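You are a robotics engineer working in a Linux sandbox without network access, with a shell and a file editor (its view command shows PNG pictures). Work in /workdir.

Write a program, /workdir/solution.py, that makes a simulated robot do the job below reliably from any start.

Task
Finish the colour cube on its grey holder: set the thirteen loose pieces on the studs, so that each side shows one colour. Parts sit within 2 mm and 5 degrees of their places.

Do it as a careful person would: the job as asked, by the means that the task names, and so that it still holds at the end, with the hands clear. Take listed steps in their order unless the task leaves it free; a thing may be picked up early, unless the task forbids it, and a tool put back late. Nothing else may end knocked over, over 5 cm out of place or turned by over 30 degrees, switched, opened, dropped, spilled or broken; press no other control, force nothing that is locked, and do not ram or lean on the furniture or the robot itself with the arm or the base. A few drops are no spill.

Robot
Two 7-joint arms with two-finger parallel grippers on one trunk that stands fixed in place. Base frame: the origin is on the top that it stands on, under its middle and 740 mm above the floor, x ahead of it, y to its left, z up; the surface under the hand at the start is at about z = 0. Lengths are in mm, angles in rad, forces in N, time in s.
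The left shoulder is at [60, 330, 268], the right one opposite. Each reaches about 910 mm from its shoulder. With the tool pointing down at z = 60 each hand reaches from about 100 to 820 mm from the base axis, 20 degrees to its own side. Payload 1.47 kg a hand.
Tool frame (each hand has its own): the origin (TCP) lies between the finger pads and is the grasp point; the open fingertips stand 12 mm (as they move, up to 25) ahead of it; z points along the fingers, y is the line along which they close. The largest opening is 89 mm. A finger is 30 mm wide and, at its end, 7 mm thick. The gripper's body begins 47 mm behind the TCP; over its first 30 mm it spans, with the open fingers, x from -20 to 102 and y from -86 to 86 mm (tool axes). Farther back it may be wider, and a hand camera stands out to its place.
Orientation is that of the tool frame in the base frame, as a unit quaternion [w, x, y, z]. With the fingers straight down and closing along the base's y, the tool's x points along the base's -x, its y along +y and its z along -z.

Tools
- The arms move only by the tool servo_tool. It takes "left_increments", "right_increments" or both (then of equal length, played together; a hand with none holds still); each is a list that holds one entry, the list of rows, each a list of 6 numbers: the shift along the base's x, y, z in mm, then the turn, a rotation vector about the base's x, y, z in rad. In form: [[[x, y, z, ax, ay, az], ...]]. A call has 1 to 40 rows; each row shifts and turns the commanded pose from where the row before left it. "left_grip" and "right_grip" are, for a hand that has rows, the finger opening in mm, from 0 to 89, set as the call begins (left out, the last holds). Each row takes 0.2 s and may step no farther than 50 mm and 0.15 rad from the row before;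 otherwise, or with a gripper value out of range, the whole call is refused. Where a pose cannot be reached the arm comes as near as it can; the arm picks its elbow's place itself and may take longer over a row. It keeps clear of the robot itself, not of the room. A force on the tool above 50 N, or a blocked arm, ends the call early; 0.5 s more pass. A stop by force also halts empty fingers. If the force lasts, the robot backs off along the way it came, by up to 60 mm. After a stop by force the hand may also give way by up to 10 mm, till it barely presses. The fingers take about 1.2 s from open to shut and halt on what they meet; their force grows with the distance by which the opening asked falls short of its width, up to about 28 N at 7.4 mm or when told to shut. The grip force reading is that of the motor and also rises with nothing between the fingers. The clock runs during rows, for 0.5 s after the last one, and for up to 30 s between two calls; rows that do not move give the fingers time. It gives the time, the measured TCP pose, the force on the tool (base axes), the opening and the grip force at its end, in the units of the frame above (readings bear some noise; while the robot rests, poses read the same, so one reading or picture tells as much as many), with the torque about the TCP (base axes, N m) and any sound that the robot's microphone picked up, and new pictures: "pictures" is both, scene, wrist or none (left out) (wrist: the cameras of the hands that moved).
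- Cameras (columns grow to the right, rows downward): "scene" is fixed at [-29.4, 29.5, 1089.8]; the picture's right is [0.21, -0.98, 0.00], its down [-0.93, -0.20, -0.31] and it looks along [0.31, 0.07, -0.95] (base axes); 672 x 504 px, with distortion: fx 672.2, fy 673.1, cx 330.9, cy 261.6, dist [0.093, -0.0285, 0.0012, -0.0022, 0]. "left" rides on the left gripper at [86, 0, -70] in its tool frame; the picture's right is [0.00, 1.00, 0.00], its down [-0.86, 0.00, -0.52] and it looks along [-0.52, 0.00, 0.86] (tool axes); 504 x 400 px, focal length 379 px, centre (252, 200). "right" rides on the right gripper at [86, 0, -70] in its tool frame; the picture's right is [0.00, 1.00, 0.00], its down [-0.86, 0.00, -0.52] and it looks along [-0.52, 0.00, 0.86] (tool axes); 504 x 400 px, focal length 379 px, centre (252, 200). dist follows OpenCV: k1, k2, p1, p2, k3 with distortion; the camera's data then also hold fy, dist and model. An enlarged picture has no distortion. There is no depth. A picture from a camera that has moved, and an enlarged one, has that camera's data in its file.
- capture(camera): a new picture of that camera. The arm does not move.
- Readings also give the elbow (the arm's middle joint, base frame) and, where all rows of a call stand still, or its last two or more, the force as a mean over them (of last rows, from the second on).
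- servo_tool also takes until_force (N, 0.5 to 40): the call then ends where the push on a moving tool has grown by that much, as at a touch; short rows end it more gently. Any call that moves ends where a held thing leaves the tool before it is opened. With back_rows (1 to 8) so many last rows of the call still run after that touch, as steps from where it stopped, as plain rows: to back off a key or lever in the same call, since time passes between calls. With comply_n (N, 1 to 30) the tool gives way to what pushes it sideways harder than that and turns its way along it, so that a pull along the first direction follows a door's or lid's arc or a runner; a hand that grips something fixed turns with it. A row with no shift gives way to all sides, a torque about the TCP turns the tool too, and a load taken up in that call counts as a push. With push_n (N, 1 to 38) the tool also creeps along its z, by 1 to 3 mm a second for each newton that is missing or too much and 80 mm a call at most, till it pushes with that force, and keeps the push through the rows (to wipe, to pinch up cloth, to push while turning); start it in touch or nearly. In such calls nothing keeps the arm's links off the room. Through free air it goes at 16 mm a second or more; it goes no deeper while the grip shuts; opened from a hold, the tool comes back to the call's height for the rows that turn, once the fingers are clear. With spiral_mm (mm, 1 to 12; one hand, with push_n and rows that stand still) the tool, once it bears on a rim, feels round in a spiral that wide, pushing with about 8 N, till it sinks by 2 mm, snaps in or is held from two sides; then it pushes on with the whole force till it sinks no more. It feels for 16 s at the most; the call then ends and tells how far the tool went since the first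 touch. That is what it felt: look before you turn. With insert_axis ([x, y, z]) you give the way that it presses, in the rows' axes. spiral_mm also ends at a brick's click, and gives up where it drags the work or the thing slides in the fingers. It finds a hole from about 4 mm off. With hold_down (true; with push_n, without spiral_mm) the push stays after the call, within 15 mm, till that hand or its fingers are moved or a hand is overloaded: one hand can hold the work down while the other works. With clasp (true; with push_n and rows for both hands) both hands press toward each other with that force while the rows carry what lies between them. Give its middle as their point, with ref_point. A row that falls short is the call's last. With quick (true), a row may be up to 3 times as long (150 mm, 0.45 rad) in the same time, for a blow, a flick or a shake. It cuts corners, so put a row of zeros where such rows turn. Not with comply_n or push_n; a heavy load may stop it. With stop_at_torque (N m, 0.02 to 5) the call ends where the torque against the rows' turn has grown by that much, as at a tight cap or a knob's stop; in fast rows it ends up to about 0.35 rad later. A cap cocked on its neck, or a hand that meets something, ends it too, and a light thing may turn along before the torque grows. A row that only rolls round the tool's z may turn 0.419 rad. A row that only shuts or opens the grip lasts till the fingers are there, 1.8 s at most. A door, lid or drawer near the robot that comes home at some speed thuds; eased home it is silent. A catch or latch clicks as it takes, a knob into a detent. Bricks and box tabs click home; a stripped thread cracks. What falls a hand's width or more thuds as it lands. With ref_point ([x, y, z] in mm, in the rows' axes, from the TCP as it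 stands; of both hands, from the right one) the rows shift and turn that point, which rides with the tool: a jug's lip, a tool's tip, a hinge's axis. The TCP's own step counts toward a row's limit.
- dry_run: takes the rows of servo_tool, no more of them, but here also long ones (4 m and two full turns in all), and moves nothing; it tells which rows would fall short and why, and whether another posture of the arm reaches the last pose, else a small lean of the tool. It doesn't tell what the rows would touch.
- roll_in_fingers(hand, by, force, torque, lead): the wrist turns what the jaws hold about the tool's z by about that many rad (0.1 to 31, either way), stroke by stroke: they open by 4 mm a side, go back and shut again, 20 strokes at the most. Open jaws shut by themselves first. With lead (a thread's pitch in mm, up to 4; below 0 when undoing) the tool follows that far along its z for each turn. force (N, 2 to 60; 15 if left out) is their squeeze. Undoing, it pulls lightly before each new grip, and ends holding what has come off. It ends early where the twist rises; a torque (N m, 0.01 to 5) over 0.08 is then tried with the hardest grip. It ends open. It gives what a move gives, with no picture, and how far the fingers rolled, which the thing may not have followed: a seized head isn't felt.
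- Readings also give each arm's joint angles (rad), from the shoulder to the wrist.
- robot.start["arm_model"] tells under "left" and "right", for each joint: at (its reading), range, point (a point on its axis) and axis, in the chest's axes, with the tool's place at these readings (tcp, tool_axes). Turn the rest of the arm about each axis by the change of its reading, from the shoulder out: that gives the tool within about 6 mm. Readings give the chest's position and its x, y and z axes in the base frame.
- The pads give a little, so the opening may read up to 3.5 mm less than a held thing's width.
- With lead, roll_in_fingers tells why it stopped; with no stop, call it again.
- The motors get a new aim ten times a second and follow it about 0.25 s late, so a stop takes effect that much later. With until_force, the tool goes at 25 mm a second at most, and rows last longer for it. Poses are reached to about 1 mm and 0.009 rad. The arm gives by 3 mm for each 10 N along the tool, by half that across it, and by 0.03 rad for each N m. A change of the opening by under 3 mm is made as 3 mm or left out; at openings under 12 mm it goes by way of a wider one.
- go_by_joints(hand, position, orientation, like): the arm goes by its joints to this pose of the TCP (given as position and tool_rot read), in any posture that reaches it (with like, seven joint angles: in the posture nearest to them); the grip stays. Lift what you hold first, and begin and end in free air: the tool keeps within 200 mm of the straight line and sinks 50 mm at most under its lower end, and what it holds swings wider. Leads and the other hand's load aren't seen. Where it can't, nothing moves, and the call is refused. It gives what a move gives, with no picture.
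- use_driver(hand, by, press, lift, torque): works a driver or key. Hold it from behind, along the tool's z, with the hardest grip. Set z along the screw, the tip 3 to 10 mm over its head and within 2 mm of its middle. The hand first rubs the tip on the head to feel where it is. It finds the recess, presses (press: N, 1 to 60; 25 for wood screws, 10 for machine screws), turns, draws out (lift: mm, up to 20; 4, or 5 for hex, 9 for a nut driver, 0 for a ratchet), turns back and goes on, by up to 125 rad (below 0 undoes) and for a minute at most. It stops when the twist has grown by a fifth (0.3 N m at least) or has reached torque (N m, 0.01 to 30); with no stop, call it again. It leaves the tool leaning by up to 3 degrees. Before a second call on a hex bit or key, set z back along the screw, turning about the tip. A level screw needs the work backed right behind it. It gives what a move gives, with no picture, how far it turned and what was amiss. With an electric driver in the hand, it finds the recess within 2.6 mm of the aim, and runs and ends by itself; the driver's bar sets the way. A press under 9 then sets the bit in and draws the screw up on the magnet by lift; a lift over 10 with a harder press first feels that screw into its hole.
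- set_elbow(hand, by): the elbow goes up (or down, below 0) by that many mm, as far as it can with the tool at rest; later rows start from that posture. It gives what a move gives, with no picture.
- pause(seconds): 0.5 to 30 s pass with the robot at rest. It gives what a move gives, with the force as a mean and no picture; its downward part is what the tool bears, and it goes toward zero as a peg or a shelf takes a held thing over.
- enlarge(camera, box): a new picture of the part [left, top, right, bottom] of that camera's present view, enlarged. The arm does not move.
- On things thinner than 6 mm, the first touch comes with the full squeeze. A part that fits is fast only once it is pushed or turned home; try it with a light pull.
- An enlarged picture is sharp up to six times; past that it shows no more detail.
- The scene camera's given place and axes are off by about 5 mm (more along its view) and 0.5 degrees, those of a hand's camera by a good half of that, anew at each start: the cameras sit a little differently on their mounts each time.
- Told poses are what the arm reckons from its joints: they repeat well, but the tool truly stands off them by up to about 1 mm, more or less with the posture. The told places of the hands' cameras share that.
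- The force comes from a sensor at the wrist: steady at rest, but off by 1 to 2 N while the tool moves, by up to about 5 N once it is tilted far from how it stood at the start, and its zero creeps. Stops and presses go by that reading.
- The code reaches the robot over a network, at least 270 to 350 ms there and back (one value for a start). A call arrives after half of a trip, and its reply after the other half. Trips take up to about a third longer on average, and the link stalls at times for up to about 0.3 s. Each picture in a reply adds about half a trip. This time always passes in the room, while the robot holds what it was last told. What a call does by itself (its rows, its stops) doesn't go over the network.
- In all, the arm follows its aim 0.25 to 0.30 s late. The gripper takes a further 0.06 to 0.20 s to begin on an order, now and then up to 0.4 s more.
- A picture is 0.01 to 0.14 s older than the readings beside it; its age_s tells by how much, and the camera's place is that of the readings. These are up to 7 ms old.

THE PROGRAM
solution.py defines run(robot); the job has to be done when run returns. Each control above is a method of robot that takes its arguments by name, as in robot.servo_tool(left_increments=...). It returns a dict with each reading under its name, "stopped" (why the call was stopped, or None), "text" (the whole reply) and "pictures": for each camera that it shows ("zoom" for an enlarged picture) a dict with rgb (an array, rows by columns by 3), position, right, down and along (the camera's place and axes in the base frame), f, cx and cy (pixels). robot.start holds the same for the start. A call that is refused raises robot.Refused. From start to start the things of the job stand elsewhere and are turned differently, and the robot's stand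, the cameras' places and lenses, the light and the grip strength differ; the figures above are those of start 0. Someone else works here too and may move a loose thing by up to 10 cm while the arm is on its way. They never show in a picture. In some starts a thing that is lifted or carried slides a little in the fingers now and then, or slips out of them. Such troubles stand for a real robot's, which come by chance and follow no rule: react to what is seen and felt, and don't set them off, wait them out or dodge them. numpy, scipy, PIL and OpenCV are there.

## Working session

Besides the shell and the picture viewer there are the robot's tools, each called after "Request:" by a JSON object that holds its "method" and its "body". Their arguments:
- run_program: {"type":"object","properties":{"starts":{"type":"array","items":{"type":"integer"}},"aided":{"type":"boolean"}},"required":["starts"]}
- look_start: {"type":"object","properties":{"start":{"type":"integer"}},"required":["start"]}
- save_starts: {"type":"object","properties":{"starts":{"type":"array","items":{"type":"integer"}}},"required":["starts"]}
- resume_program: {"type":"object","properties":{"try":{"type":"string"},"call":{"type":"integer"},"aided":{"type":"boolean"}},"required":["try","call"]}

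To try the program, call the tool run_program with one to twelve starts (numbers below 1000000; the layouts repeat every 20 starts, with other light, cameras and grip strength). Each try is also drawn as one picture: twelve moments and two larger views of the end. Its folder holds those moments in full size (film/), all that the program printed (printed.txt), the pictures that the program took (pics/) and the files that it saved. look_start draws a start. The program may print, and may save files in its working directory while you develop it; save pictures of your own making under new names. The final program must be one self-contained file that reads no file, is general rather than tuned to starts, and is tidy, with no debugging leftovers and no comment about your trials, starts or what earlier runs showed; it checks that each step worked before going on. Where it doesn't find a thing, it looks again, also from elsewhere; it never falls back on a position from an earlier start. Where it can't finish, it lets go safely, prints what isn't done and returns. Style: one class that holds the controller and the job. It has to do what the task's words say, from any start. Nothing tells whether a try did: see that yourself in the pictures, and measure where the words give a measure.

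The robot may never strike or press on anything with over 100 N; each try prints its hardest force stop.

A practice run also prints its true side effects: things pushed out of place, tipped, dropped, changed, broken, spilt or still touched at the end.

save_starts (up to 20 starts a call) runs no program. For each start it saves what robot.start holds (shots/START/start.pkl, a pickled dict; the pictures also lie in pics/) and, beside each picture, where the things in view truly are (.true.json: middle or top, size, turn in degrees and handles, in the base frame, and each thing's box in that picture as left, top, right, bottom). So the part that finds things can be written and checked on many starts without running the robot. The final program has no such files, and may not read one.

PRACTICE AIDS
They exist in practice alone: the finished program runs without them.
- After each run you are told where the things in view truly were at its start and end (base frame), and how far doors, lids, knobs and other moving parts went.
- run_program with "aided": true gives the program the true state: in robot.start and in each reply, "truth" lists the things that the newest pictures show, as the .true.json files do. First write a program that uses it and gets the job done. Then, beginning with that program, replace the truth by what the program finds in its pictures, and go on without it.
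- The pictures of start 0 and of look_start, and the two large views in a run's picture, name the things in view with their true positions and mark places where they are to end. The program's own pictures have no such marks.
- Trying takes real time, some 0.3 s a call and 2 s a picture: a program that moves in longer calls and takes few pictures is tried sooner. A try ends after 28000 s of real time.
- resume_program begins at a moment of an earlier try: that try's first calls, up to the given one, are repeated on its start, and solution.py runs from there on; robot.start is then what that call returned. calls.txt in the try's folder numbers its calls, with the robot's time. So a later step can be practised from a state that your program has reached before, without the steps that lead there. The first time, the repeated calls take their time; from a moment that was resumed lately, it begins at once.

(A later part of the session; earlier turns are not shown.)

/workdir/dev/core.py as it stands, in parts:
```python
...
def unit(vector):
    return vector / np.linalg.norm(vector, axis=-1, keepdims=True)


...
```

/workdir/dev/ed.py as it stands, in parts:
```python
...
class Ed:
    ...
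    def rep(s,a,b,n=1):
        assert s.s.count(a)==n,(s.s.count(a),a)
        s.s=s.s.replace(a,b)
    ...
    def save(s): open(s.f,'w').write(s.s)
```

```bash
cd /workdir && sed -n 420,860p dev/core.py
```

```text
    """How badly a colour matches each of the palette's, which glare or blur may have paled."""
    strength = np.clip(palette @ colour / np.maximum((palette ** 2).sum(1), 1e-6), 0.5, 1.3)
    return np.minimum(((colour - strength[:, None] * palette) ** 2).sum(1) / (2 * 0.1 ** 2), 10.0)


def sticker_layouts(cell):
    """Each way in which the piece for a cell can lie: its attitude, and the colour on each upper face."""
    layouts = {}
    for attitude in CUBE_TURNS:
        faces = (FACES[:5] @ attitude @ FACES.T).argmax(1)
        layouts.setdefault(tuple(face if face in stickers_of(cell) else BLANK for face in faces), attitude)
    return np.array(list(layouts.values())), np.array(list(layouts))


class CubeBuilder:
    """Drives both arms, keeps track of what their cameras have seen, and builds the cube."""

    def __init__(self, robot):
        self.robot = robot
        self.state = robot.start
        self.aim = {hand: self.tool(hand) for hand in HANDS}
        self.lens = {hand: self.nominal_lens(hand) for hand in HANDS}
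        self.active = None
        self.cube = {}
        self.built = list(GIVEN)
        self.pieces = []
        self.layouts = {cell: sticker_layouts(cell) for cell in ORDER}
        self.colours = [[] for _ in range(5)]
        self.free = np.zeros((2, *MAP.shape[:2]), bool)
        self.chance = np.zeros(MAP[COARSE].shape[:2])
        self.viewpoints = []
        self.lost = False
        self.tried = Counter()

    # Arms

    def tool(self, hand):
        """The measured place and axes of a hand's tool."""
        w, x, y, z = self.state[f"{hand}_tool_rot"]
        return np.array(self.state[f"{hand}_position"], float), Rotation.from_quat([x, y, z, w]).as_matrix()

    def pose(self, hand):
        """The pose last commanded."""
        position, axes = self.aim[hand]
        yaw = heading(axes[:, 1]) - QUARTER
        return np.r_[position, yaw, np.arcsin(np.clip(axes[2, 0], -1, 1))]

    def opening(self, hand):
        return self.state[f"{hand}_opening"]

    def shoulder(self, hand):
        return np.array(self.robot.start["arm_model"][hand]["point"][0], float)

    def wrist_offset(self, hand, pose):
        return pose[:3] - 150 * tool_axes(pose)[:, 2] - self.shoulder(hand)

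    def twist(self, hand, pose):
        """The turn of the wrist; 0 with the camera on the far side from the shoulder."""
        return wrap(pose[3] - heading(self.wrist_offset(hand, pose)) - np.pi)

    def with_twist(self, hand, pose, twist):
        return np.r_[pose[:3], heading(self.wrist_offset(hand, pose)) + np.pi + twist, pose[4]]

    def strain(self, hand, pose):
        """How awkward a pose is for an arm: 0 where it is easy, over 1 where it is hardly possible."""
        reach = np.linalg.norm(self.wrist_offset(hand, pose)[:2])
        return max(0.0, (280 - reach) / 85, (reach - 520) / 200, (abs(self.twist(hand, pose)) - MAX_TWIST) / 0.6 + 1)

    def waypoints(self, hand, path, step, swing):
        """Poses along a path, from the present one on, turning the way that keeps the wrist off its stop."""
        path = [self.with_twist(hand, pose, self.twist(hand, pose)) for pose in [self.pose(hand), *path]]
        poses = path[:1]
        for start, end in zip(path, path[1:]):
            change = end - start
            count = int(max(np.linalg.norm(change[:3]) / step, np.abs(change[3:]).sum() / swing)) + 1
            poses += list(np.linspace(start, end, count + 1)[1:])
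        return poses

    def rows(self, hand, path, step, swing):
        frames = [self.aim[hand]] + [(pose[:3], tool_axes(pose)) for pose in self.waypoints(hand, path, step, swing)[1:]]
        return [[*(end[0] - start[0]).tolist(), *turn_between(start[1], end[1]).tolist()]
                for start, end in zip(frames, frames[1:])]

    def joints(self, hand, angles):
        """For these joint angles, a point on each joint's axis and then the TCP; and the joints' and the tool's axes."""
        model = self.robot.start["arm_model"][hand]
        points = np.array([*model["point"], model["tcp"]], float) + self.robot.start["chest position"]
        axes = unit(np.array([*model["axis"], *model["tool_axes"]], float))
        for k in reversed(range(7)):
            joint = turn(*axes[k] * (angles[k] - model["at"][k]))
            points[k:], axes[k:] = points[k] + (points[k:] - points[k]) @ joint.T, axes[k:] @ joint.T
        return points, axes

    def forecast(self, hand, path):
        """The joint angles through which an arm follows a path."""
        postures = [np.array(self.state[f"{hand}_joint angles"])]
        for pose in self.waypoints(hand, path, 35, 0.14)[1:]:
            points, axes = self.joints(hand, postures[-1])
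            jacobian = np.c_[np.cross(axes[:7], points[7] - points[:7]), 200 * axes[:7]].T
            error = np.r_[pose[:3] - points[7], 200 * turn_between(axes[7:].T, tool_axes(pose))]
            postures.append(postures[-1] + np.linalg.lstsq(jacobian, error, rcond=1e-2)[0])
        return postures

    def spares_wall(self, hand, postures):
        """Whether the elbow, whose housing juts out to the left, stays over table that was seen to be free."""
        reaches = []
        for angles in postures:
            points, axes = self.joints(hand, angles)
            reaches.append(points[3, 1] + 150 * axes[3, 1] + 50 * np.linalg.norm(axes[3, ::2]))
        wall = MAP[0, self.free[0].sum(0) > 10, 1].max(initial=self.shoulder("left")[1])
        return max(reaches) < max(wall - 30, reaches[0] + 3)

    def reachable(self, hand, path):
        postures = np.array(self.forecast(hand, path))
        low, high = np.array(self.robot.start["arm_model"][hand]["range"]).T
        room = np.minimum(postures - low, high - postures)
        if (room < np.minimum(0.08, room[0] - 0.01)).any() or not self.spares_wall(hand, postures):
            return False
        rows = self.rows(hand, path, 150, 0.8)
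        return "fall short" not in self.robot.dry_run(**{f"{hand}_increments": [rows[:40]]})["text"]

    def move(self, hand, path, grip=None, step=35, force=None):
        """Follows a path, with `force` only until a touch. Tells whether it came to the end."""
        rows = self.rows(hand, path, step, 0.14)
        options = {f"{hand}_grip": grip, "until_force": force}
        options = {name: value for name, value in options.items() if value is not None}
        for first in range(0, len(rows), 40):
            self.state = self.robot.servo_tool(**{f"{hand}_increments": [rows[first:first + 40]]}, **options)
            if self.state["stopped"]:
                break
        return self.arrived(hand, path[-1])

    def arrived(self, hand, goal):
        there = not self.state["stopped"] and np.linalg.norm(self.tool(hand)[0] - goal[:3]) < 4
        self.aim[hand] = (goal[:3].copy(), tool_axes(goal)) if there else self.tool(hand)
        return there

    def grip(self, hand, opening):
        self.state = self.robot.servo_tool(**{f"{hand}_increments": [[[0] * 6] * 4], f"{hand}_grip": opening})

    def elbow_offset(self, hand, pose, elbow):
        """How far the elbow stands to the left of the line from shoulder to wrist."""
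        return (elbow - self.shoulder(hand)) @ unit(np.cross(UP, self.wrist_offset(hand, pose)))

    def posture(self, hand, pose, offset):
        """Joint angles that reach a pose with the elbow up, at that offset."""
        def misfit(angles):
            points, axes = self.joints(hand, angles)
            return np.r_[points[7] - pose[:3], 200 * turn_between(axes[7:].T, tool_axes(pose)),
                         0.2 * (self.elbow_offset(hand, pose, points[3]) - offset), 5 * angles[2]]

        side = -np.sign(self.shoulder(hand)[1])
        guess = [side * heading(self.wrist_offset(hand, pose)), 0, 0, 2, 0, 1, -side * self.twist(hand, pose)]
        return least_squares(misfit, guess).x

    def swing(self, hand, goal):
        """Goes by the joints to a pose high above the table, into the most upright posture that spares the wall."""
        if self.pose(hand)[2] < SWING_HEIGHT - 5:
            self.move(hand, [at_height(self.pose(hand), SWING_HEIGHT)])
        x, y, z, w = Rotation.from_matrix(tool_axes(goal)).as_quat().tolist()
        for offset in (0, -50, -95):
            angles = self.posture(hand, goal, offset)
            if self.spares_wall(hand, np.linspace(self.state[f"{hand}_joint angles"], angles, 12)):
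                with suppress(self.robot.Refused):
                    self.state = self.robot.go_by_joints(hand=hand, position=goal[:3].tolist(),
                                                         orientation=[w, x, y, z], like=angles.tolist())
                    return self.arrived(hand, goal)
        return False

    def route(self, hand, goal, hold):
        """A straight way to a pose, each stretch high enough to clear all below; with a piece at `hold`, no higher."""
        room, ladder = self.room_map(), np.arange(TRAVEL_HEIGHT if hold is None else CARRY_HEIGHT, SWING_HEIGHT, 10)
        poses = self.waypoints(hand, [at_height(goal, self.pose(hand)[2])], 30, 0.27)
        heights = [next((z for z in ladder if self.clearance(hand, at_height(pose, z), room, hold=hold) > 12), SWING_HEIGHT)
                   for pose in poses]
        return [*map(at_height, poses, maximum_filter1d(heights, 3)), goal]

    def travel(self, hand, goal, grip=None, then=(), hold=None):
        """Goes to a pose over everything on the table, provided that the poses `then` can be reached from it."""
        self.use(hand)
        path = self.route(hand, goal, hold)
        astray = hold is None and abs(self.elbow_offset(hand, self.pose(hand), self.state[f"{hand}_elbow"])) > 110
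        if astray or not self.reachable(hand, [*path, *then]):
            path = [goal]
            if not (self.swing(hand, at_height(goal, SWING_HEIGHT)) and self.reachable(hand, [*path, *then])):
                return False
        return self.move(hand, path, grip, 40 if hold is None else 32)

    def park(self, hand):
        rest = np.r_[self.shoulder(hand)[:2] + [300, 0], 360, np.pi, 0]
        aside = np.r_[self.shoulder(hand)[:2] * [1, 0.6] + [400, 0], 360, np.pi, 0]
        if not (self.swing(hand, rest) or self.swing(hand, aside) and self.swing(hand, rest)):
            raise RuntimeError(f"the {hand} arm does not reach its rest")

    def use(self, hand):
        """Gives one arm the room to work."""
        if self.active not in (None, hand):
            self.park(self.active)
        self.active = hand

    # Cameras

    def nominal_lens(self, hand):
        picture = self.robot.start["pictures"][hand]
        position, axes = self.tool(hand)
        return SimpleNamespace(eye=(picture["position"] - position) @ axes,
                               axes=axes.T @ np.array([picture["right"], picture["down"], picture["along"]]).T,
                               f=picture["f"], centre=np.array([picture["cx"], picture["cy"]]) - 0.5,
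                               size=np.array(picture["rgb"].shape[1::-1]))

    def camera(self, hand, position, axes):
        """A hand's camera for a given place and axes of its tool."""
        lens = self.lens[hand]
        return SimpleNamespace(eye=position + axes @ lens.eye, axes=axes @ lens.axes,
                               f=lens.f, centre=lens.centre, size=lens.size)

    def picture(self, hand, point=None, extent=0.0):
        """A new view; with a point, enlarged to `extent` mm round it."""
        view = self.camera(hand, *self.tool(hand))
        if point is None:
            picture = self.robot.capture(camera=hand)["pictures"][hand]
        else:
            size = view.size * np.clip(extent * pixels_per_mm(view, point) / view.size[1], 1 / 6, 0.9)
            corner = np.clip(project(view, point) - size / 2, 0, view.size - size)
            picture = self.robot.enlarge(camera=hand, box=np.r_[corner, corner + size].astype(int).tolist())
            picture = picture["pictures"]["zoom"]
        view.rgb = picture["rgb"].astype(np.float32)
        view.smooth = cv2.GaussianBlur(view.rgb, (0, 0), 0.8)
        view.f, view.centre = picture["f"], np.array([picture["cx"], picture["cy"]]) - 0.5
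        view.size = np.array(view.rgb.shape[1::-1])
        return view

    def fingers(self, hand):
        return hand_boxes(*self.tool(hand), self.opening(hand))[:6]

    def cube_boxes(self, hand, without=None):
        """The holder, the pieces on it and their bare studs."""
        origin, axes = self.cube[hand]
        boxes = [(origin, axes, np.array([HOLDER, HOLDER, DECK]))]
        for x, y, layer in set(self.built) - {without}:
            centre = cell_centre(origin, axes, (x, y, layer))
            boxes.append((centre, axes, HALF + 0.4))
            if layer < 2 and (x, y, layer + 1) not in [*self.built, without]:
                boxes.append((centre + HALF[2] * UP, axes, np.array([4.5, 4.5, STUD])))
        return boxes

    def on_holder(self, hand, centre):
        """Whether a piece that lay on the table here would have to overlap the holder or its ears."""
        origin, axes = self.cube[hand]
        boxes = [(origin, axes, np.array(half)) for half in ([HOLDER, HOLDER, 99], [HALF[0], EAR, 99])]
        return box_distance(centre[None], boxes)[0] < 7

    def overview(self, hand):
        """A view, what hides parts of it, and where it shows no wood. Notes the room above the wood as free."""
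        view, screens = self.picture(hand), self.fingers(hand) + (self.cube_boxes(hand) if hand in self.cube else [])
        thing = off_table(view)
        for free, points in zip(self.free, (MAP, MAP + 30 * UP)):
            free |= visible(view, points, screens) & (sample(thing, project(view, points)) < 0.2)
        return view, screens, thing

    def palette(self):
        """The colours of the four sides, of the top, and of a blank face."""
        return np.array([np.median(seen, 0) if seen else np.zeros(3) for seen in self.colours + [[]]])

    # The cube

    def find_cube(self):
        """The rough place and axes of the holder."""
        for hand, x, y in (("right", 400, -30), ("left", 400, 150), ("right", 400, -200), ("right", 520, -30)):
            self.use(hand)
            if not self.swing(hand, np.array([x, y, 400, np.pi, 0])):
                continue
            view, screens, _ = self.overview(hand)

            def model(origin, axes):
                deck = body_edges(view.eye, origin + DECK / 2 * UP, axes, half=np.array([HOLDER, HOLDER, DECK / 2]))
                return np.concatenate([cube_edges(view, GIVEN, screens, origin, axes), deck, deck, deck])

            yaws = [turn(z=yaw) for yaw in np.radians(np.arange(-45, 45, 3))]
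            matches = [search(view, model, point - DECK * UP, yaws, grid(24, 1.5), 0.9)
                       for point in islands(view, screens, DECK, 50, (85, 100))[:3]]
            if matches:
                _, origin, axes = max(matches, key=lambda match: match[0])
                support, origin, axes = refine(view, model, origin, axes, np.array([5, 5, 0.1, 1e-3, 1e-3, 0.1]))
                if support > 0.35:
                    return origin, axes
        raise RuntimeError("the holder was not found")

    def calibrate(self, hand, origin, axes):
        """Looks at the cube from all sides, to learn both its place and how the camera sits on this hand."""
        self.cube[hand] = origin, axes
        centre = origin + 50 * UP
        poses = [(side, self.side_pose(hand, side, 135, 60)) for side in range(4)]
        poses += [(side, self.side_pose(hand, side, 260, 100)) for side in (1, 3)]
        nominal, sightings = self.lens[hand], []
        for side, pose in sorted(poses, key=lambda item: (item[1][2], self.twist(hand, item[1]))):
            if not self.travel(hand, pose):
                continue
            view, screens = self.picture(hand, centre, 125), self.fingers(hand)

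            def model(place, attitude):
                return cube_edges(view, GIVEN, screens, place, attitude)

            _, place, attitude = search(view, model, self.cube[hand][0], [self.cube[hand][1]], grid(11, 1.0), 0.7)
            support, place, attitude = refine(view, model, place, attitude, np.array([4, 4, 4, 0.005, 0.005, 0.05]))
            if support < 0.4:
                continue
            edges = model(place, attitude)
            found, normal, good = find_edges(view, edges, 0.8)
            sightings.append((self.tool(hand), view, (edges[good, 0] - place) @ attitude, found[good], normal[good]))
            self.adjust(hand, nominal, origin, axes, sightings)
            for cell in GIVEN:
                if side in stickers_of(cell) and pose[2] < 200:
                    colour = face_colour(view, cell_centre(place, attitude, cell), attitude, side, screens)
                    self.colours[side] += [] if colour is None else [colour]
        if len(sightings) < 4:
            raise RuntimeError(f"the {hand} camera does not make out the cube")

    def adjust(self, hand, nominal, origin, axes, sightings):
        """Fits the camera's mount and the cube's place to all sightings; each may be off a little by itself."""
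        def unpack(x):
            lens = SimpleNamespace(**{**vars(nominal), "eye": nominal.eye + 3 * x[:3],
                                      "axes": turn(*0.006 * x[3:6]) @ nominal.axes})
            return lens, origin + [10 * x[6], 10 * x[7], 0], turn(z=0.05 * x[8]) @ axes

        def misfit(x):
            lens, place, attitude = unpack(x)
            errors = [x]
            for ((position, tool), view, local, found, normal), slack in zip(sightings, x[9:].reshape(-1, 3)):
                camera = SimpleNamespace(eye=position + tool @ lens.eye + 0.3 * slack, axes=tool @ lens.axes,
                                         f=view.f, centre=view.centre)
                error = ((project(camera, local @ attitude.T + place) - found) * normal).sum(1)
                errors.append(tempered(error / 0.7))
            return np.concatenate(errors)

        lens, place, attitude = unpack(least_squares(misfit, np.zeros(9 + 3 * len(sightings))).x)
        self.lens[hand], self.cube[hand] = lens, (place, attitude)

    # The loose pieces

    def wanted(self):
        return [cell for cell in ORDER if cell not in self.built]

    def add_piece(self, centre, axes, perched=False):
        self.pieces.append(SimpleNamespace(centre=centre, axes=axes, perched=perched, cell=None, colours=[], trust=0,
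                                           wish=np.ones(5) * (not perched), tipped_cost=1 if self.lost else 8))
        return self.pieces[-1]

    def forget(self, piece):
        self.pieces = [other for other in self.pieces if other is not piece]

    def expect_near(self, point, spread):
        """Notes that a piece is missing and probably lies about here."""
        near = np.exp(-0.5 * (apart(MAP[COARSE], point) / spread) ** 2)
        wide = np.exp(-0.5 * (apart(MAP[COARSE], point) / 300) ** 2)
        self.chance += 0.8 * near / near.sum() + 0.2 * wide / wide.sum()

    def examine(self, hand, centre):
        """Takes a close look at the piece near `centre` and notes what it shows. Gives the piece, or None."""
        view, screens = self.picture(hand, centre, 66), self.fingers(hand) + self.cube_boxes(hand)
        score, support, centre, axes = fit_loose_piece(view, centre, screens)
        if score < 0.2 or support < 0.6 or self.on_holder(hand, centre):
            if self.lost:
                self.note_perched(hand, view)
            return None
        self.pieces = [other for other in self.pieces if not (other.perched and apart(other.centre, centre) < 12)]
        piece = min(self.pieces, key=lambda other: apart(other.centre, centre), default=None)
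        if piece is not None and apart(piece.centre, centre) < 20:
            axes = axes @ nearest_cube_turn(axes.T @ piece.axes)
            if apart(piece.centre, centre) > 12 or np.linalg.norm(turn_between(piece.axes, axes)) > 0.2:
                self.forget(piece)
                piece = None
        else:
            piece = None
        if piece is None:
            piece = self.add_piece(centre, axes)
        piece.centre, piece.axes, piece.trust = centre, axes, min(piece.trust + support, 2)
        self.free |= apart(MAP, centre) < 30
        for face, quality in enumerate(face_quality(view, centre, axes)):
            colour = face_colour(view, centre, axes, face, screens) if quality > 0.2 else None
            if colour is not None:
                piece.colours.append((face, colour, quality))
                if face == TOP and np.linalg.norm(colour) > 0.4 and len(self.colours[TOP]) < 9:
                    self.colours[TOP].append(colour)
        return piece

    def observe(self, hand):
        """Takes in the table from where the hand is: bare wood, pieces gone, new pieces and unread faces."""
        view, screens, thing = self.overview(hand)
        self.chance[self.covered(view, screens)] *= 0.15
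        for piece in self.pieces:
            points = piece.centre + grid(8, 4)
            if visible(view, points, screens).all() and sample(thing, project(view, points)).mean() < 0.15:
                piece.trust = 0
            elif self.shows(view, piece.centre, screens):
                quality = face_quality(view, piece.centre, piece.axes)
                if piece.cell is None and quality @ piece.wish > 0.15 and self.examine(hand, piece.centre) is None:
                    piece.trust -= 0.8
                piece.wish *= 1 - 0.8 * quality
            if piece.trust <= 0:
                self.forget(piece)
                self.expect_near(piece.centre, 100)
        for point in islands(view, screens, HALF[2], 13, (24, 34)):
            known = any(apart(point, piece.centre) < 22 for piece in self.pieces)
            if not known and self.shows(view, point, screens) and not self.on_holder(hand, point):
                score, support, centre, _ = fit_loose_piece(view, point, screens)
                piece = self.examine(hand, centre) if score > 0.17 and support > 0.3 else None
                if piece is not None:
                    piece.wish *= 1 - 0.8 * face_quality(view, piece.centre, piece.axes)
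        self.identify()

    @staticmethod
    def shows(view, centre, screens):
        """Whether a whole piece at `centre` is in plain view, and from steeply enough above."""
        inside = visible(view, centre + grid(9, 9, np.eye(3)), screens, 9 * pixels_per_mm(view, centre))
        return unit(view.eye - centre)[2] > 0.55 and inside.all()

    @staticmethod
    def covered(view, screens):
        points = MAP[COARSE] + HALF[2] * UP
        return visible(view, points, screens, 30) & (unit(view.eye - points)[..., 2] > 0.6)

    def identify(self):
        """Matches the pieces to the open cells. A piece keeps cell None unless every other reading is clearly worse."""
        cells, palette = self.wanted(), self.palette()
        layout_costs = []
        for piece in self.pieces:
            piece.cell = piece.attitude = None
            costs, weights = np.zeros((5, 6)), np.zeros((5, 1))
            for face, colour, quality in piece.colours:
                costs[face] += quality * colour_costs(colour, palette)
                weights[face] += quality
            costs = (costs - costs.min(1, keepdims=True)) / np.maximum(weights, 1)
            layout_costs.append([costs[range(5), labels].sum(1) + piece.tipped_cost * (attitudes[:, 2, 2] < 1)
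                                 for attitudes, labels in map(self.layouts.get, cells)])
        if not (self.pieces and cells):
            return
        table = np.array([[costs.min() for costs in row] for row in layout_costs])
        match = linear_sum_assignment(table)
        for row, column in zip(*match):
            costs = layout_costs[row][column]
```

```bash
cd /workdir && sed -n 860,1270p dev/core.py; cat dev/tail.py; cat dev/mk.sh
```

```text
            costs = layout_costs[row][column]
            without = table.copy()
            without[row, column] = np.sort(costs)[1]
            if costs.min() < 8 and not self.pieces[row].perched and without[linear_sum_assignment(without)].sum() - table[match].sum() > 5:
                piece = self.pieces[row]
                piece.cell, piece.attitude = cells[column], self.layouts[cells[column]][0][costs.argmin()]

    def piece_for(self, cell):
        return next((piece for piece in self.pieces if piece.cell == cell), None)

    def plan_viewpoints(self):
        """Poses from which a hand can look down on the table round the cube, and what each of them covers."""
        for hand in HANDS:
            origin = self.cube[hand][0]
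            for offset, yaw in itertools.product(grid(480, 80), np.arange(8) * QUARTER / 2):
                pose = np.r_[(origin + offset)[:2], SURVEY_HEIGHT, yaw, 0]
                own_side = pose[1] * np.sign(self.shoulder(hand)[1]) > -100
                if own_side and offset[0] < 250 and abs(offset[1]) < 450 and pose[0] > 170 and self.strain(hand, pose) < 0.5:
                    view = self.camera(hand, pose[:3], tool_axes(pose))
                    screens = hand_boxes(pose[:3], tool_axes(pose), WIDE)[:6] + [(origin + 50 * UP, np.eye(3), np.full(3, 42))]
                    self.viewpoints.append(SimpleNamespace(hand=hand, pose=pose, view=view, screens=screens,
                                                           covers=self.covered(view, screens)))

    def worth(self, viewpoint):
        """What a look from here promises, for the way that it takes."""
        worth = self.chance[viewpoint.covers].sum() * (1.0 if len(self.pieces) < len(self.wanted()) else 0.1)
        for piece in self.pieces:
            nearest = np.unravel_index(apart(MAP[COARSE], piece.centre).argmin(), self.chance.shape)
            if piece.cell is None and viewpoint.covers[nearest]:
                worth += 0.3 * face_quality(viewpoint.view, piece.centre, piece.axes) @ piece.wish
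        return worth / (1 + 0.4 * (viewpoint.hand != self.active) + apart(viewpoint.pose, self.pose(viewpoint.hand)) / 1500)

    def survey(self):
        """Looks round until every open cell has its piece, or no view promises anything more."""
        self.identify()
        for _ in range(20):
            if all(map(self.piece_for, self.wanted())) or any(piece.perched for piece in self.pieces):
                return
            best = max(self.viewpoints, key=self.worth)
            if self.worth(best) < 0.01:
                return
            self.use(best.hand)
            if self.swing(best.hand, best.pose):
                if self.opening(best.hand) < WIDE - 5:
                    self.grip(best.hand, WIDE)
                self.observe(best.hand)
            else:
                self.viewpoints = [other for other in self.viewpoints if other is not best]

    # Handling

    def room_map(self):
        """For each map point, how far it lies outside (or, below 0, inside) whatever is not known as bare table."""
        taken = cv2.morphologyEx((~self.free.all(0)).astype(np.uint8), cv2.MORPH_OPEN, np.ones((7, 7), np.uint8))
        outside, inside = (cv2.distanceTransform(mask, cv2.DIST_L2, 3) for mask in (1 - taken, taken))
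        return (outside - inside) * MAP_STEP

    def clearance(self, hand, pose, room, piece=None, hold=None):
        """The least gap between the hand, with what it has at `hold`, and anything but this piece."""
        tool = tool_axes(pose)
        load = [] if hold is None else [(pose[:3] + tool @ hold, tool, HALF)]
        points = box_points(hand_boxes(pose[:3], tool, READY) + load)
        gap = (sample(room, (points - MAP[0, 0])[:, 1::-1] / MAP_STEP) + 0.4 * points[:, 2]).min()
        others = [(other.centre, other.axes, HALF + [0, 0, 4]) for other in self.pieces if other is not piece]
        for box in self.cube_boxes(hand) + others:
            near = np.abs(points - box[0]).max(1) < np.linalg.norm(box[2]) + 15
            gap = box_distance(points[near], [box]).min(initial=gap)
        return min(gap, points[:, 2].min(), 15)

    @staticmethod
    def holding_pose(centre, yaw, lean, hold):
        """The pose in which a piece that sits at `hold` in the tool's frame is at `centre`."""
        pose = np.r_[centre, yaw, lean]
        return shifted(pose, -tool_axes(pose) @ hold)

    def setting_grasps(self, hand, piece, axes):
        """The grasps by the rim in which a hand can set an upright piece on its stud."""
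        cell = piece.cell
        for face in stickers_of(cell) if cell[2] == 1 else range(4):
            inward = 0 if cell[0] and cell[1] else -4 * FACES[face] @ cell
            hold = np.array([inward, 0, TIP - GRIP_DEPTH + HALF[2]])
            pose = self.holding_pose(piece.centre, heading(-axes @ FACES[face]), 0, hold)
            goal = self.over_seat(hand, cell, face, hold)
            if self.strain(hand, goal) < 1:
                cost = (0.9 * self.finger_meets_neighbour(cell, face) + 0.4 * (face not in stickers_of(cell))
                        + 2 * self.strain(hand, goal) + 0.15 * abs(self.twist(hand, goal) - self.twist(hand, pose)))
                yield SimpleNamespace(cost=cost, hand=hand, pose=pose, hold=hold, face=face, leans=None, skew=0)

    def moving_grasps(self, hand, piece, axes):
        """The grasps in which a hand can lay a piece down elsewhere; best are those that roll it toward upright."""
        top = axes[:, 2]
        for face, leans, (rank, hold), skew in itertools.product(range(6), LEANS, enumerate(HOLDS), (0, -0.3, 0.3)):
            normal = axes @ FACES[face]
            across = np.cross(normal, UP)
            roll = QUARTER * round((leans[1] - leans[0]) / QUARTER)
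            gain = (turn(*across * roll) @ top - top)[2]
            if abs(normal[2]) < 0.72 and np.abs(unit(across) @ axes).max() > 0.85 and (gain > 0.5 or not roll):
                cost = 20 - 10 * gain + abs(leans[0]) - 3 * abs(leans[1] - leans[0]) + 0.5 * rank + 3 * abs(skew)
                pose = self.holding_pose(piece.centre, heading(-normal) + skew, leans[0], hold)
                yield SimpleNamespace(cost=cost, hand=hand, pose=pose, hold=hold, face=face, leans=leans, skew=skew)

    def ways(self, piece):
        """Grasps that have room, best first: those that set the piece on its stud, then those that lay it down better."""
        axes = piece.axes if piece.cell is None else piece.axes @ piece.attitude
        room, grasps, ways = self.room_map(), [], {}
        for hand in HANDS:
            grasps += self.moving_grasps(hand, piece, axes)
            if piece.cell is not None and axes[2, 2] > 0.9:
                grasps += self.setting_grasps(hand, piece, axes)
        for way in grasps:
            way.key, way.strain = (piece.cell, way.hand, way.face, way.leans), self.strain(way.hand, way.pose)
            way.cost += (2 * way.strain + 0.5 * (way.hand != self.active) + 3 * self.tried[way.key]
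                         + apart(way.pose, self.shoulder(way.hand)) / 500)
        for way in sorted(grasps, key=lambda way: way.cost):
            if way.strain < 1 and way.key not in ways and len(ways) < 16:
                gap = self.clearance(way.hand, way.pose, room, piece)
                if gap > 1.5:
                    way.cost += 4 / gap
                    ways[way.key] = way
        return sorted(ways.values(), key=lambda way: way.cost)

    def over_seat(self, hand, cell, face, hold):
        """The pose in which a piece hangs over its cell, clear of all studs, with this face toward the camera."""
        origin, axes = self.cube[hand]
        centre = cell_centre(origin, axes, cell) + axes @ [2 * cell[0], 2 * cell[1], PITCH + STUD + 5]
        return self.holding_pose(centre, heading(-axes @ FACES[face]), 0, hold)

    def finger_meets_neighbour(self, cell, face):
        across = FACES[(face + 1) % 4].astype(int)
        return tuple(cell + across) in self.built or tuple(cell - across) in self.built

    def pick(self, piece, way):
        """Takes a piece. Gives None where the arm can't get there, else whether the piece is in the hand."""
        hand, pose = way.hand, way.pose
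        back = -45 * tool_axes(pose)[:, 2]
        if not self.travel(hand, shifted(pose, back), READY, then=[pose]):
            return None
        cell, centre, axes = piece.cell, piece.centre, piece.axes
        if not piece.perched and self.examine(hand, centre) is not piece:
            self.forget(piece)
            self.expect_near(centre, 100)
            return False
        self.identify()
        if piece.cell != cell:
            return False
        pose = self.holding_pose(piece.centre, pose[3] + turn_between(axes, piece.axes)[2], pose[4], way.hold)
        if self.move(hand, [shifted(pose, back / 2)]) and self.move(hand, [pose], step=5, force=5):
            self.grip(hand, SQUEEZE)
            if self.holds(hand):
                self.forget(piece)
                return True
            self.grip(hand, READY)
        self.move(hand, [shifted(pose, back)])
        if piece.perched:
            self.forget(piece)
        return False

    def holds(self, hand):
        return 21 < self.opening(hand) < 27

    def lose(self, hand):
        """Notes that the piece has left the hand about here."""
        self.lost = True
        self.expect_near(self.tool(hand)[0], 70)
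        self.move(hand, [at_height(self.pose(hand), max(TRAVEL_HEIGHT, self.pose(hand)[2]))])

    def set_down(self, way):
        """Lays the piece in the hand on a free part of the table. Tells whether it stayed in the hand till then."""
        hand, lean = way.hand, way.leans[1] if way.leans else 0
        room, origin = self.room_map(), self.cube[hand][0]
        spots = MAP[COARSE].reshape(-1, 3) + (origin[2] + HALF[2]) * UP
        free = np.min([room[COARSE].ravel(), apart(spots, origin) - 75,
                       *(apart(spots, piece.centre) - 17 for piece in self.pieces)], 0)
        handy = origin + [0, 170 * np.sign(self.shoulder(hand)[1]), 0]
        for spot, twist in itertools.product(spots[np.argsort(apart(spots, handy) / 6 - np.minimum(free, 70))[:20]],
                                             (0, 0.7, -0.7, 1.4, -1.4)):
            pose = self.holding_pose(spot, heading(spot - self.shoulder(hand)) + np.pi + twist, lean, way.hold)
            if (self.holds(hand) and self.strain(hand, pose) < 0.8 and self.clearance(hand, pose, room) > 5
                    and self.travel(hand, shifted(pose, 20 * UP), then=[pose], hold=way.hold)):
                self.move(hand, [shifted(pose, -6 * UP)], step=1.5, force=3)
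                if self.holds(hand):
                    self.grip(hand, READY)
                    self.move(hand, [shifted(self.pose(hand), -45 * tool_axes(pose)[:, 2])], step=10)
                    if self.examine(hand, spot) is None:
                        self.expect_near(spot, 30)
                    return True
        if self.holds(hand):
            raise RuntimeError("there is no free place to lay a piece down")
        return False

    def look_in_hand(self, hand, cell, face, hold, tilt):
        """Where the piece sits in the tool's frame and how far it is tipped there, given where it was last.

        Gives None where it isn't made out or doesn't show the colours that it should.
        """
        position, tool = self.tool(hand)
        view, screens, palette = self.picture(hand, position + tool @ hold, 46), self.fingers(hand), self.palette()

        def model(centre, axes):
            return clear_edges(view, sticker_edges(view.eye, centre, axes, stickers_of(cell), palette), screens)

        upright = tool @ np.array([FACES[face], np.cross(-UP, FACES[face]), -UP])
        for tilts, shifts in (([tilt], grid(5, 0.5, tool.T[2:])), (np.arange(-6, 7) / 20, grid(7, 0.5, tool.T[::2]))):
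            attitudes = [turn(*tool[:, 1] * angle) @ upright for angle in tilts]
            _, centre, axes = search(view, model, position + tool @ hold, attitudes, shifts, 0.4)
            support, centre, axes = refine(view, model, centre, axes, np.array([1, 0.7, 1.5, 0.01, 0.03, 0.01]), tool)
            if support > 0.75 and self.colours_match(view, centre, axes, cell, screens):
                return (centre - position) @ tool, turn_between(upright, axes) @ tool[:, 1]
        return None

    def colours_match(self, view, centre, axes, cell, screens):
        """Whether no side sticker in view has clearly another colour than the piece for this cell should show."""
        quality = face_quality(view, centre, axes)
        for face in set(stickers_of(cell)) - {TOP}:
            colour = face_colour(view, centre, axes, face, screens) if quality[face] > 0.3 else None
            if colour is not None:
                costs = colour_costs(colour, self.palette()[:BLANK])
                if costs[face] > costs.min() + 4:
                    return False
        return True

    def lower(self, cell, way, hold, tilt):
        """Brings the piece down onto its stud from above, looking at it on the way. Tells whether it may be let go."""
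        hand, (origin, axes) = way.hand, self.cube[way.hand]
        seat, yaw = cell_centre(origin, axes, cell), heading(-axes @ FACES[way.face])
        aside, ready = 2.0 * axes @ [cell[0], cell[1], 0], seat + (STUD + 3) * UP

        def go(centre, **options):
            return self.move(hand, [self.holding_pose(centre, yaw, -tilt * (abs(tilt) > 0.075), hold)], **options)

        if not (go(seat + aside + (PITCH + 5) * UP, step=10) and go(ready + aside, step=3, force=3)):
            return False
        go(ready, step=1)
        grasp = self.look_in_hand(hand, cell, way.face, hold, tilt) if self.holds(hand) else None
        if grasp is None or abs(grasp[0][0] - hold[0]) > 1.2 or abs(grasp[1] - tilt) > 0.08:
            return False
        position, tool = self.tool(hand)
        error = (ready - position - tool @ hold) * [1, 1, 0]
        if np.linalg.norm(error) > 1:
            self.move(hand, [shifted(self.pose(hand), 0.5 * error)])
        self.move(hand, [shifted(self.pose(hand), -(STUD + 4) * UP)], step=1, force=3)
        position, tool = self.tool(hand)
        short, depth = (position + tool @ grasp[0] - seat)[2], TIP + HALF[2] - grasp[0][2]
        return self.holds(hand) and short < (max(depth, STUD) + 2 if self.finger_meets_neighbour(cell, way.face) else STUD - 0.5)

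    def place(self, cell, way):
        """Carries the piece in the hand to its cell and lets it go on the stud. Tells whether it got so far."""
        hand, above = way.hand, self.over_seat(way.hand, cell, way.face, way.hold)
        if not self.travel(hand, above, then=[shifted(above, -40 * UP)], hold=way.hold):
            return False
        grasp = way.hold, 0.0
        for _ in range(3):
            grasp = self.look_in_hand(hand, cell, way.face, *grasp) if self.holds(hand) else None
            if grasp is None or np.abs(grasp[0] - way.hold).max() > 4.5 or abs(grasp[1]) > 0.15:
                return False
            if self.lower(cell, way, *grasp):
                self.grip(hand, LET_GO)
                self.move(hand, [shifted(self.pose(hand), 15 * UP)], step=5)
                return True
            self.move(hand, [at_height(self.pose(hand), above[2])], step=5)
        return False

    def locate_cube(self, hand, view):
        """The cube's place and axes as this view shows them."""
        def model(origin, axes):
            return cube_edges(view, self.built, self.fingers(hand), origin, axes)

        support, *found = refine(view, model, *self.cube[hand], np.array([1.5, 1.5, 0.7, 0.002, 0.002, 0.01]))
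        return found if support > 0.4 else self.cube[hand]

    def seated(self, hand, view, cube, cell):
        """Whether a view shows the piece of this cell in its place, with the right colours outward."""
        seat, palette = cell_centre(*cube, cell), self.palette()
        screens = self.fingers(hand) + self.cube_boxes(hand, cell)

        def model(centre, axes):
            return clear_edges(view, sticker_edges(view.eye, centre, axes, stickers_of(cell), palette), screens)

        support, centre, axes = refine(view, model, seat, cube[1], np.array([1, 1, 0.7, 0.02, 0.02, 0.05]))
        return (support > 0.7 and np.linalg.norm(centre - seat) < 2 and np.linalg.norm(turn_between(cube[1], axes)) < 0.085
                and self.colours_match(view, centre, axes, cell, screens))

    def check(self, hand, cell):
        """Looks at a cell from outside and tells whether its piece is home."""
        origin, axes = self.cube[hand]
        seat = cell_centre(origin, axes, cell)
        pose = np.r_[seat[:2], TRAVEL_HEIGHT, heading(-axes @ cell) if any(cell[:2]) else self.pose(hand)[3], 0]
        pose = self.with_twist(hand, pose, np.clip(self.twist(hand, pose), 0.3 - MAX_TWIST, MAX_TWIST - 0.3))
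        pose = shifted(pose, 40 * tool_axes(pose)[:, 0])
        self.move(hand, [at_height(self.pose(hand), TRAVEL_HEIGHT)], WIDE)
        self.travel(hand, pose)
        view = self.picture(hand, seat, 90)
        return self.seated(hand, view, self.locate_cube(hand, view), cell)

    def side_pose(self, hand, side, height, back):
        """A pose from which the camera looks down at one side of the cube."""
        origin, axes = self.cube[hand]
        out = axes @ FACES[side]
        return np.r_[(origin + back * out)[:2], height, heading(-out), 0]

    def inspect(self, cells, height=165):
        """Looks at the cube from all sides. Notes pieces that lie on it, and gives those of the cells that are right."""
        right = set()
        for side in range(4):
            poses = {hand: self.side_pose(hand, side, height, 80) for hand in HANDS}
            for hand in sorted(HANDS, key=lambda hand: self.strain(hand, poses[hand]) + 0.7 * (hand != self.active)):
                if self.strain(hand, poses[hand]) < 1 and self.travel(hand, poses[hand], WIDE):
                    view = self.picture(hand, self.cube[hand][0] + 55 * UP, 170)
                    cube = self.locate_cube(hand, view)
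                    right.update(cell for cell in cells if (side in stickers_of(cell) or not any(cell[:2]))
                                 and self.seated(hand, view, cube, cell))
                    self.note_perched(hand, view, right)
                    break
        return right

    def note_perched(self, hand, view, seated=()):
        """Finds by their stickers those loose pieces in a view that don't lie flat on the table."""
        screens = self.fingers(hand)
        known = [cell_centre(*self.cube[hand], cell) for cell in [*self.built, *seated]]
        known += [piece.centre for piece in self.pieces if not piece.perched]
        self.pieces = [piece for piece in self.pieces if min(np.linalg.norm(known - piece.centre, axis=1)) > 9
                       or not piece.perched]

        def model(centre, axes):
            edges = [body_edges(view.eye, centre, axes, ANY_CONTRAST), sticker_edges(view.eye, centre, axes, [TOP])]
            return clear_edges(view, np.concatenate(edges), screens)

        for guesses in sticker_poses(view):
            if any(np.linalg.norm(known - centre, axis=1).min() < 14 for centre, _ in guesses):
                continue
            fits = [refine(view, model, centre, axes, np.array([3, 3, 3, 0.12, 0.12, 0.12])) for centre, axes in guesses]
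            support, centre, axes = max(fits, key=lambda fit: fit[0])
            rivals = [piece for piece in self.pieces if np.linalg.norm(piece.centre - centre) < 25]
            if support > 0.6 and HALF[2] + 1.5 < centre[2] < 130 and all(piece.trust < support for piece in rivals):
                self.pieces = [piece for piece in self.pieces if not any(piece is rival for rival in rivals)]
                self.add_piece(centre, axes @ nearest_cube_turn(axes.T), perched=True).trust = support

    def handle(self, piece):
        """Sets a piece on its stud or, where that can't be done from where it lies, lays it down better.

        Tells whether there was any way to get at it.
        """
        cell = piece.cell
        for way in self.ways(piece)[:8]:
            self.tried[way.key] += 1
            taken = self.pick(piece, way)
            if taken and way.leans is None and self.place(cell, way):
                if self.check(way.hand, cell):
                    self.built.append(cell)
                else:
                    self.lose(way.hand)
            elif taken and not (self.holds(way.hand) and self.set_down(way)):
                self.lose(way.hand)
            if taken is not None:
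                return True
        return False

    def advance(self, cell):
        """Takes one step toward filling a cell."""
        self.survey()
        if len(self.pieces) < len(self.wanted()):
            self.built += self.inspect([cell])
            self.identify()
            if cell in self.built:
                return
        perched = [piece for piece in self.pieces if piece.perched]
        piece = perched[0] if perched else self.piece_for(cell) or self.piece_for(None)
        if piece is None:
            self.lost = True
            self.expect_near(self.cube[self.active][0], 250)
        elif not self.handle(piece):
            near = min(self.pieces, key=lambda other: apart(other.centre, piece.centre) + 99 * (other is piece))
            near.cell = None
            if near is piece or apart(near.centre, piece.centre) > 55 or not self.handle(near):
                self.forget(piece)
                self.expect_near(piece.centre, 30)

    def prepare(self):
        """Learns where the side wall and the cube are, and how the cameras sit."""
        self.move("left", [np.r_[self.pose("left")[:3], QUARTER, 0]])
        self.overview("left")
        for hand in HANDS:
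            self.park(hand)
        origin, axes = self.find_cube()
        self.free |= apart(MAP, origin) < 120
        for hand in reversed(HANDS):
            self.calibrate(hand, origin, axes)
        area = (apart(MAP[COARSE], origin) < 450) & (np.abs(MAP[COARSE][..., 0] - origin[0]) < 220)
        self.chance = len(ORDER) * area / area.sum()
        self.plan_viewpoints()

    def build(self):
        self.prepare()
        for cell in ORDER:
            for _ in range(12):
                if cell not in self.built:
                    self.advance(cell)
            if cell not in self.built:
                raise RuntimeError(f"gave up on {cell}")
        right = self.inspect(ORDER)
        self.built = GIVEN + [cell for cell in ORDER if cell in right]
        self.park(self.active)


def run(robot):
    CubeBuilder(robot).build()


# ---- development harness
import sys, pickle, time, traceback
np.set_printoptions(precision=1, suppress=True, linewidth=250)
_L = SimpleNamespace(me=None, lines=[], fits=[], views=[], n=0, truth=None, t=0.0, short=[], moves=[], last=None)
def _say(*a, loud=False):
    line = f"[{_L.n} {_L.t:.0f}] " + " ".join(str(np.round(x, 2)) if isinstance(x, (float, np.floating)) else str(x) for x in a)
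    _L.lines.append(line)
    if loud: _L.short.append(line)
def _stack(): 
    f, out = sys._getframe(2), []
    while f and len(out) < 12:
        if not f.f_code.co_name.startswith(("_", "<")): out.append(f.f_code.co_name)
        f = f.f_back
    return out
class _Robot:
    def __init__(s, r): s.r = r; s.start = r.start; s.Refused = r.Refused
    def __getattr__(s, name):
        def _call(**k):
            _L.n += 1
            if _L.n == 900: raise RuntimeError("call budget")
            try: out = getattr(s.r, name)(**k)
            except s.r.Refused as e: _say("REFUSED", name, _stack()[:3], str(e)[:150]); raise
            _L.t = out.get("t", _L.t)
            if out.get("truth") is not None and out.get("pictures"): _L.truth = out["truth"]
            if name == "dry_run":
                if "fall short" in out["text"]: _say("dry", _stack()[1:4], out["text"][:200])
            elif name in ("servo_tool", "go_by_joints"):
                h = k.get("hand") or ("left" if "left_increments" in k else "right")
                _L.moves.append(dict(n=_L.n, name=name, hand=h, k=k, before=(_L.last or s.start)[h + "_joint angles"], after=out[h + "_joint angles"], stopped=out["stopped"], pos=out[h + "_position"], who=_stack()[:4])); _L.last = out
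                extra = [x[:160] for x in out["text"].split("\n") if not x.startswith(("left", "right", "chest", "t:", "stopped", "truth", "stops so"))]
                _say("  ", "/".join(_stack()[:3]), h, out[h + "_position"], "o", out[h + "_opening"], "F", out[h + "_force"], (out["stopped"] or "")[:90], extra or "")
                if out["stopped"] and "until_force" not in k: _say("STOP", _stack()[:3], out[h + "_position"], out["stopped"][:70], loud=True)
            return out
        return _call
_refine = refine
def refine(view, model, origin, axes, freedom, frame=np.eye(3)):
    out = _refine(view, model, origin, axes, freedom, frame)
    who = [w for w in _stack() if w not in ("fit_loose_piece", "refine")][0]
    if who != "observe":
        edges = model(*out[1:]); _L.fits.append((who, _L.n, out[0], view.index, project(view, edges[:, 0])))
    if who not in ("observe", "examine", "note_perched"): _say("   fit", who, "q", out[0], out[1], "d", (out[1] - origin) @ frame, np.degrees(turn_between(axes, out[2]) @ frame))
    return out
def _wrap(name, show):
    f = getattr(CubeBuilder, name)
    def _g(self, *a, **k):
        t = time.process_time(); out = f(self, *a, **k); show(self, out, *a, **k); return out
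    setattr(CubeBuilder, name, _g)
def _pic(s, v, hand, *a):
    v.index = len(_L.views)
    _L.views.append(dict(png=cv2.imencode(".png", v.rgb.astype(np.uint8))[1], eye=v.eye, axes=v.axes, f=v.f, centre=v.centre, size=v.size, hand=hand, tool=s.tool(hand), opening=s.opening(hand), who=_stack()[:3], n=_L.n, args=a, truth=_L.truth, cube=s.cube.get(hand), built=list(s.built), locals={k: x for k, x in sys._getframe(2).f_locals.items() if k in ("cell", "face", "hold")}))
_wrap("picture", _pic)
def _near(p):
    T = [t for t in _L.truth or [] if "piece" in t["name"]]
    if not T: return ""
    t = min(T, key=lambda t: np.linalg.norm(t["centre"] - p)); return f'{t["name"][:4]} {np.array(t["centre"]) - p} yaw {t["yaw"]} tilt {t["tilt"]}'
def _labels(s, p):
    out = [""] * 5
    for f, c, q in p.colours: out[f] += "BKPTU."[colour_costs(c, s.palette()).argmin()]
    return ",".join(out)
_wrap("examine", lambda s, p, hand, c: _say("  examine", c, "NONE q" if p is None else f"{p.centre} {_labels(s, p)}", [f for f in _L.fits if f[0] == "examine"][-1][2], _near(c if p is None else p.centre)))
_wrap("observe", lambda s, o, hand: _say("observed", len(s.pieces), "known", sum(p.cell is not None for p in s.pieces), "of", len(s.wanted()), "chance", s.chance.sum()))
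_wrap("overview", lambda s, o, hand: _say("   wall", MAP[0, s.free[0].sum(0) > 10, 1].max(initial=0)))
_wrap("spares_wall", lambda s, o, hand, p: o or _say("   wall veto", _stack()[:4]))
_wrap("calibrate", lambda s, o, hand, *a: _say("cal", hand, s.cube[hand][0], np.degrees(heading(s.cube[hand][1][:, 0])), s.lens[hand].eye, loud=False))
_wrap("look_in_hand", lambda s, o, hand, cell, face, hold, tilt: _say("inhand", cell, face, None if o is None else (o[0] - hold, round(float(np.degrees(o[1])), 1)), _L.fits[-1][2], _near(s.tool(hand)[0]), loud=o is None or np.linalg.norm(o[0] - hold) > 2.5 or abs(o[1]) > 0.06))
_wrap("pick", lambda s, o, piece, way: _say("pick", way.key, way.pose[:3], o, way.hold, way.skew, loud=not o or way.leans is not None))
_wrap("place", lambda s, o, cell, way: _say("place", cell, o, loud=not o))
_wrap("check", lambda s, o, hand, cell: _say("check", cell, o, _near(cell_centre(*s.cube[hand], cell)), loud=not o))
_wrap("note_perched", lambda s, o, hand, *a: [_say("  perched", p.centre, "tilt", np.degrees(np.arccos(min(p.axes[2, 2], 1))), "q", p.trust, _near(p.centre)) for p in s.pieces if p.perched])
_wrap("inspect", lambda s, o, cells, *a: _say("inspect", len(o), "of", len(cells), loud=len(o) != 13))
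for _name in ("set_down", "shift", "rescue", "nudge", "lose"):
    if hasattr(CubeBuilder, _name): _wrap(_name, lambda s, o, *a, _name=_name: _say(_name, s.tool(s.active)[0], o, loud=True))
def run(robot):
    t = time.time(); me = _L.me = CubeBuilder(_Robot(robot))
    try: me.build()
    except Exception as e: _say("EXC", traceback.format_exc() if not isinstance(e, RuntimeError) else e, loud=True)
    try:
        for h in HANDS: me.park(h)
    except Exception as e: _say("EXC2", e)
    _say("palette", np.round(me.palette() * 100).tolist())
    _say("END open", me.wanted(), "pics", len(_L.views), "real", round(time.time() - t), loud=True)
    open("trace.txt", "w").write("\n".join(_L.lines) + "\n"); pickle.dump((_L.views, _L.fits), open("views.pkl", "wb")); pickle.dump((_L.moves, me.free, {k: v for k, v in robot.start.items() if k != "pictures"}), open("moves.pkl", "wb"))
    print("\n".join(_L.short[-9:]))
#!/bin/sh
cd /workdir
if [ "$1" = final ]; then cp dev/core.py solution.py; else cat dev/core.py dev/tail.py > solution.py; fi
python3 -c "import ast,sys; ast.parse(open('solution.py').read())" && wc -l solution.py
```

```bash
cd /workdir && cp dev/core.py dev/core_v3a.py && cat dev/ed.py && python3 - <<'E'
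import sys; sys.path.insert(0,'dev')
from ed import Ed
e=Ed()
e.rep("    return unit(step - 0.8 * step.mean())","    return unit(step - 0.8 * step.mean() - 1e-3)",1)
e.rep("""            if not 120 < area < view.size.prod() / 8:
                continue
            middle = np.array([moments["m10"], moments["m01"]]) / area
            spread = np.linalg.cholesky(np.array([[moments["mu20"], moments["mu11"]],
                                                  [moments["mu11"], moments["mu02"]]]) / area)
""","""            second = np.array([[moments["mu20"], moments["mu11"]], [moments["mu11"], moments["mu02"]]])
            if not 120 < area < view.size.prod() / 8 or np.linalg.eigvalsh(second)[0] < 2 * area:
                continue
            middle = np.array([moments["m10"], moments["m01"]]) / area
            spread = np.linalg.cholesky(second / area)
""",1)
e.save()
E
sh dev/mk.sh
```

```text
import re
class Ed:
    def __init__(s,f='/workdir/dev/core.py'): s.f=f; s.s=open(f).read()
    def rep(s,a,b,n=1):
        assert s.s.count(a)==n,(s.s.count(a),a)
        s.s=s.s.replace(a,b)
    def method(s,name,new):
        m=re.search(r'(    @staticmethod\n)?    def %s\(self.*?(?=\n\n    (?:def |@|# )|\n\n\n)'%name,s.s,re.S); assert m,name
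        s.s=s.s[:m.start()]+new.strip('\n')+s.s[m.end():]
    def func(s,name,new):
        m=re.search(r'^def %s\(.*?(?=\n\n\n)'%name,s.s,re.S|re.M); assert m,name
        s.s=s.s[:m.start()]+new.strip('\n')+s.s[m.end():]
    def save(s): open(s.f,'w').write(s.s)
1350 solution.py
```

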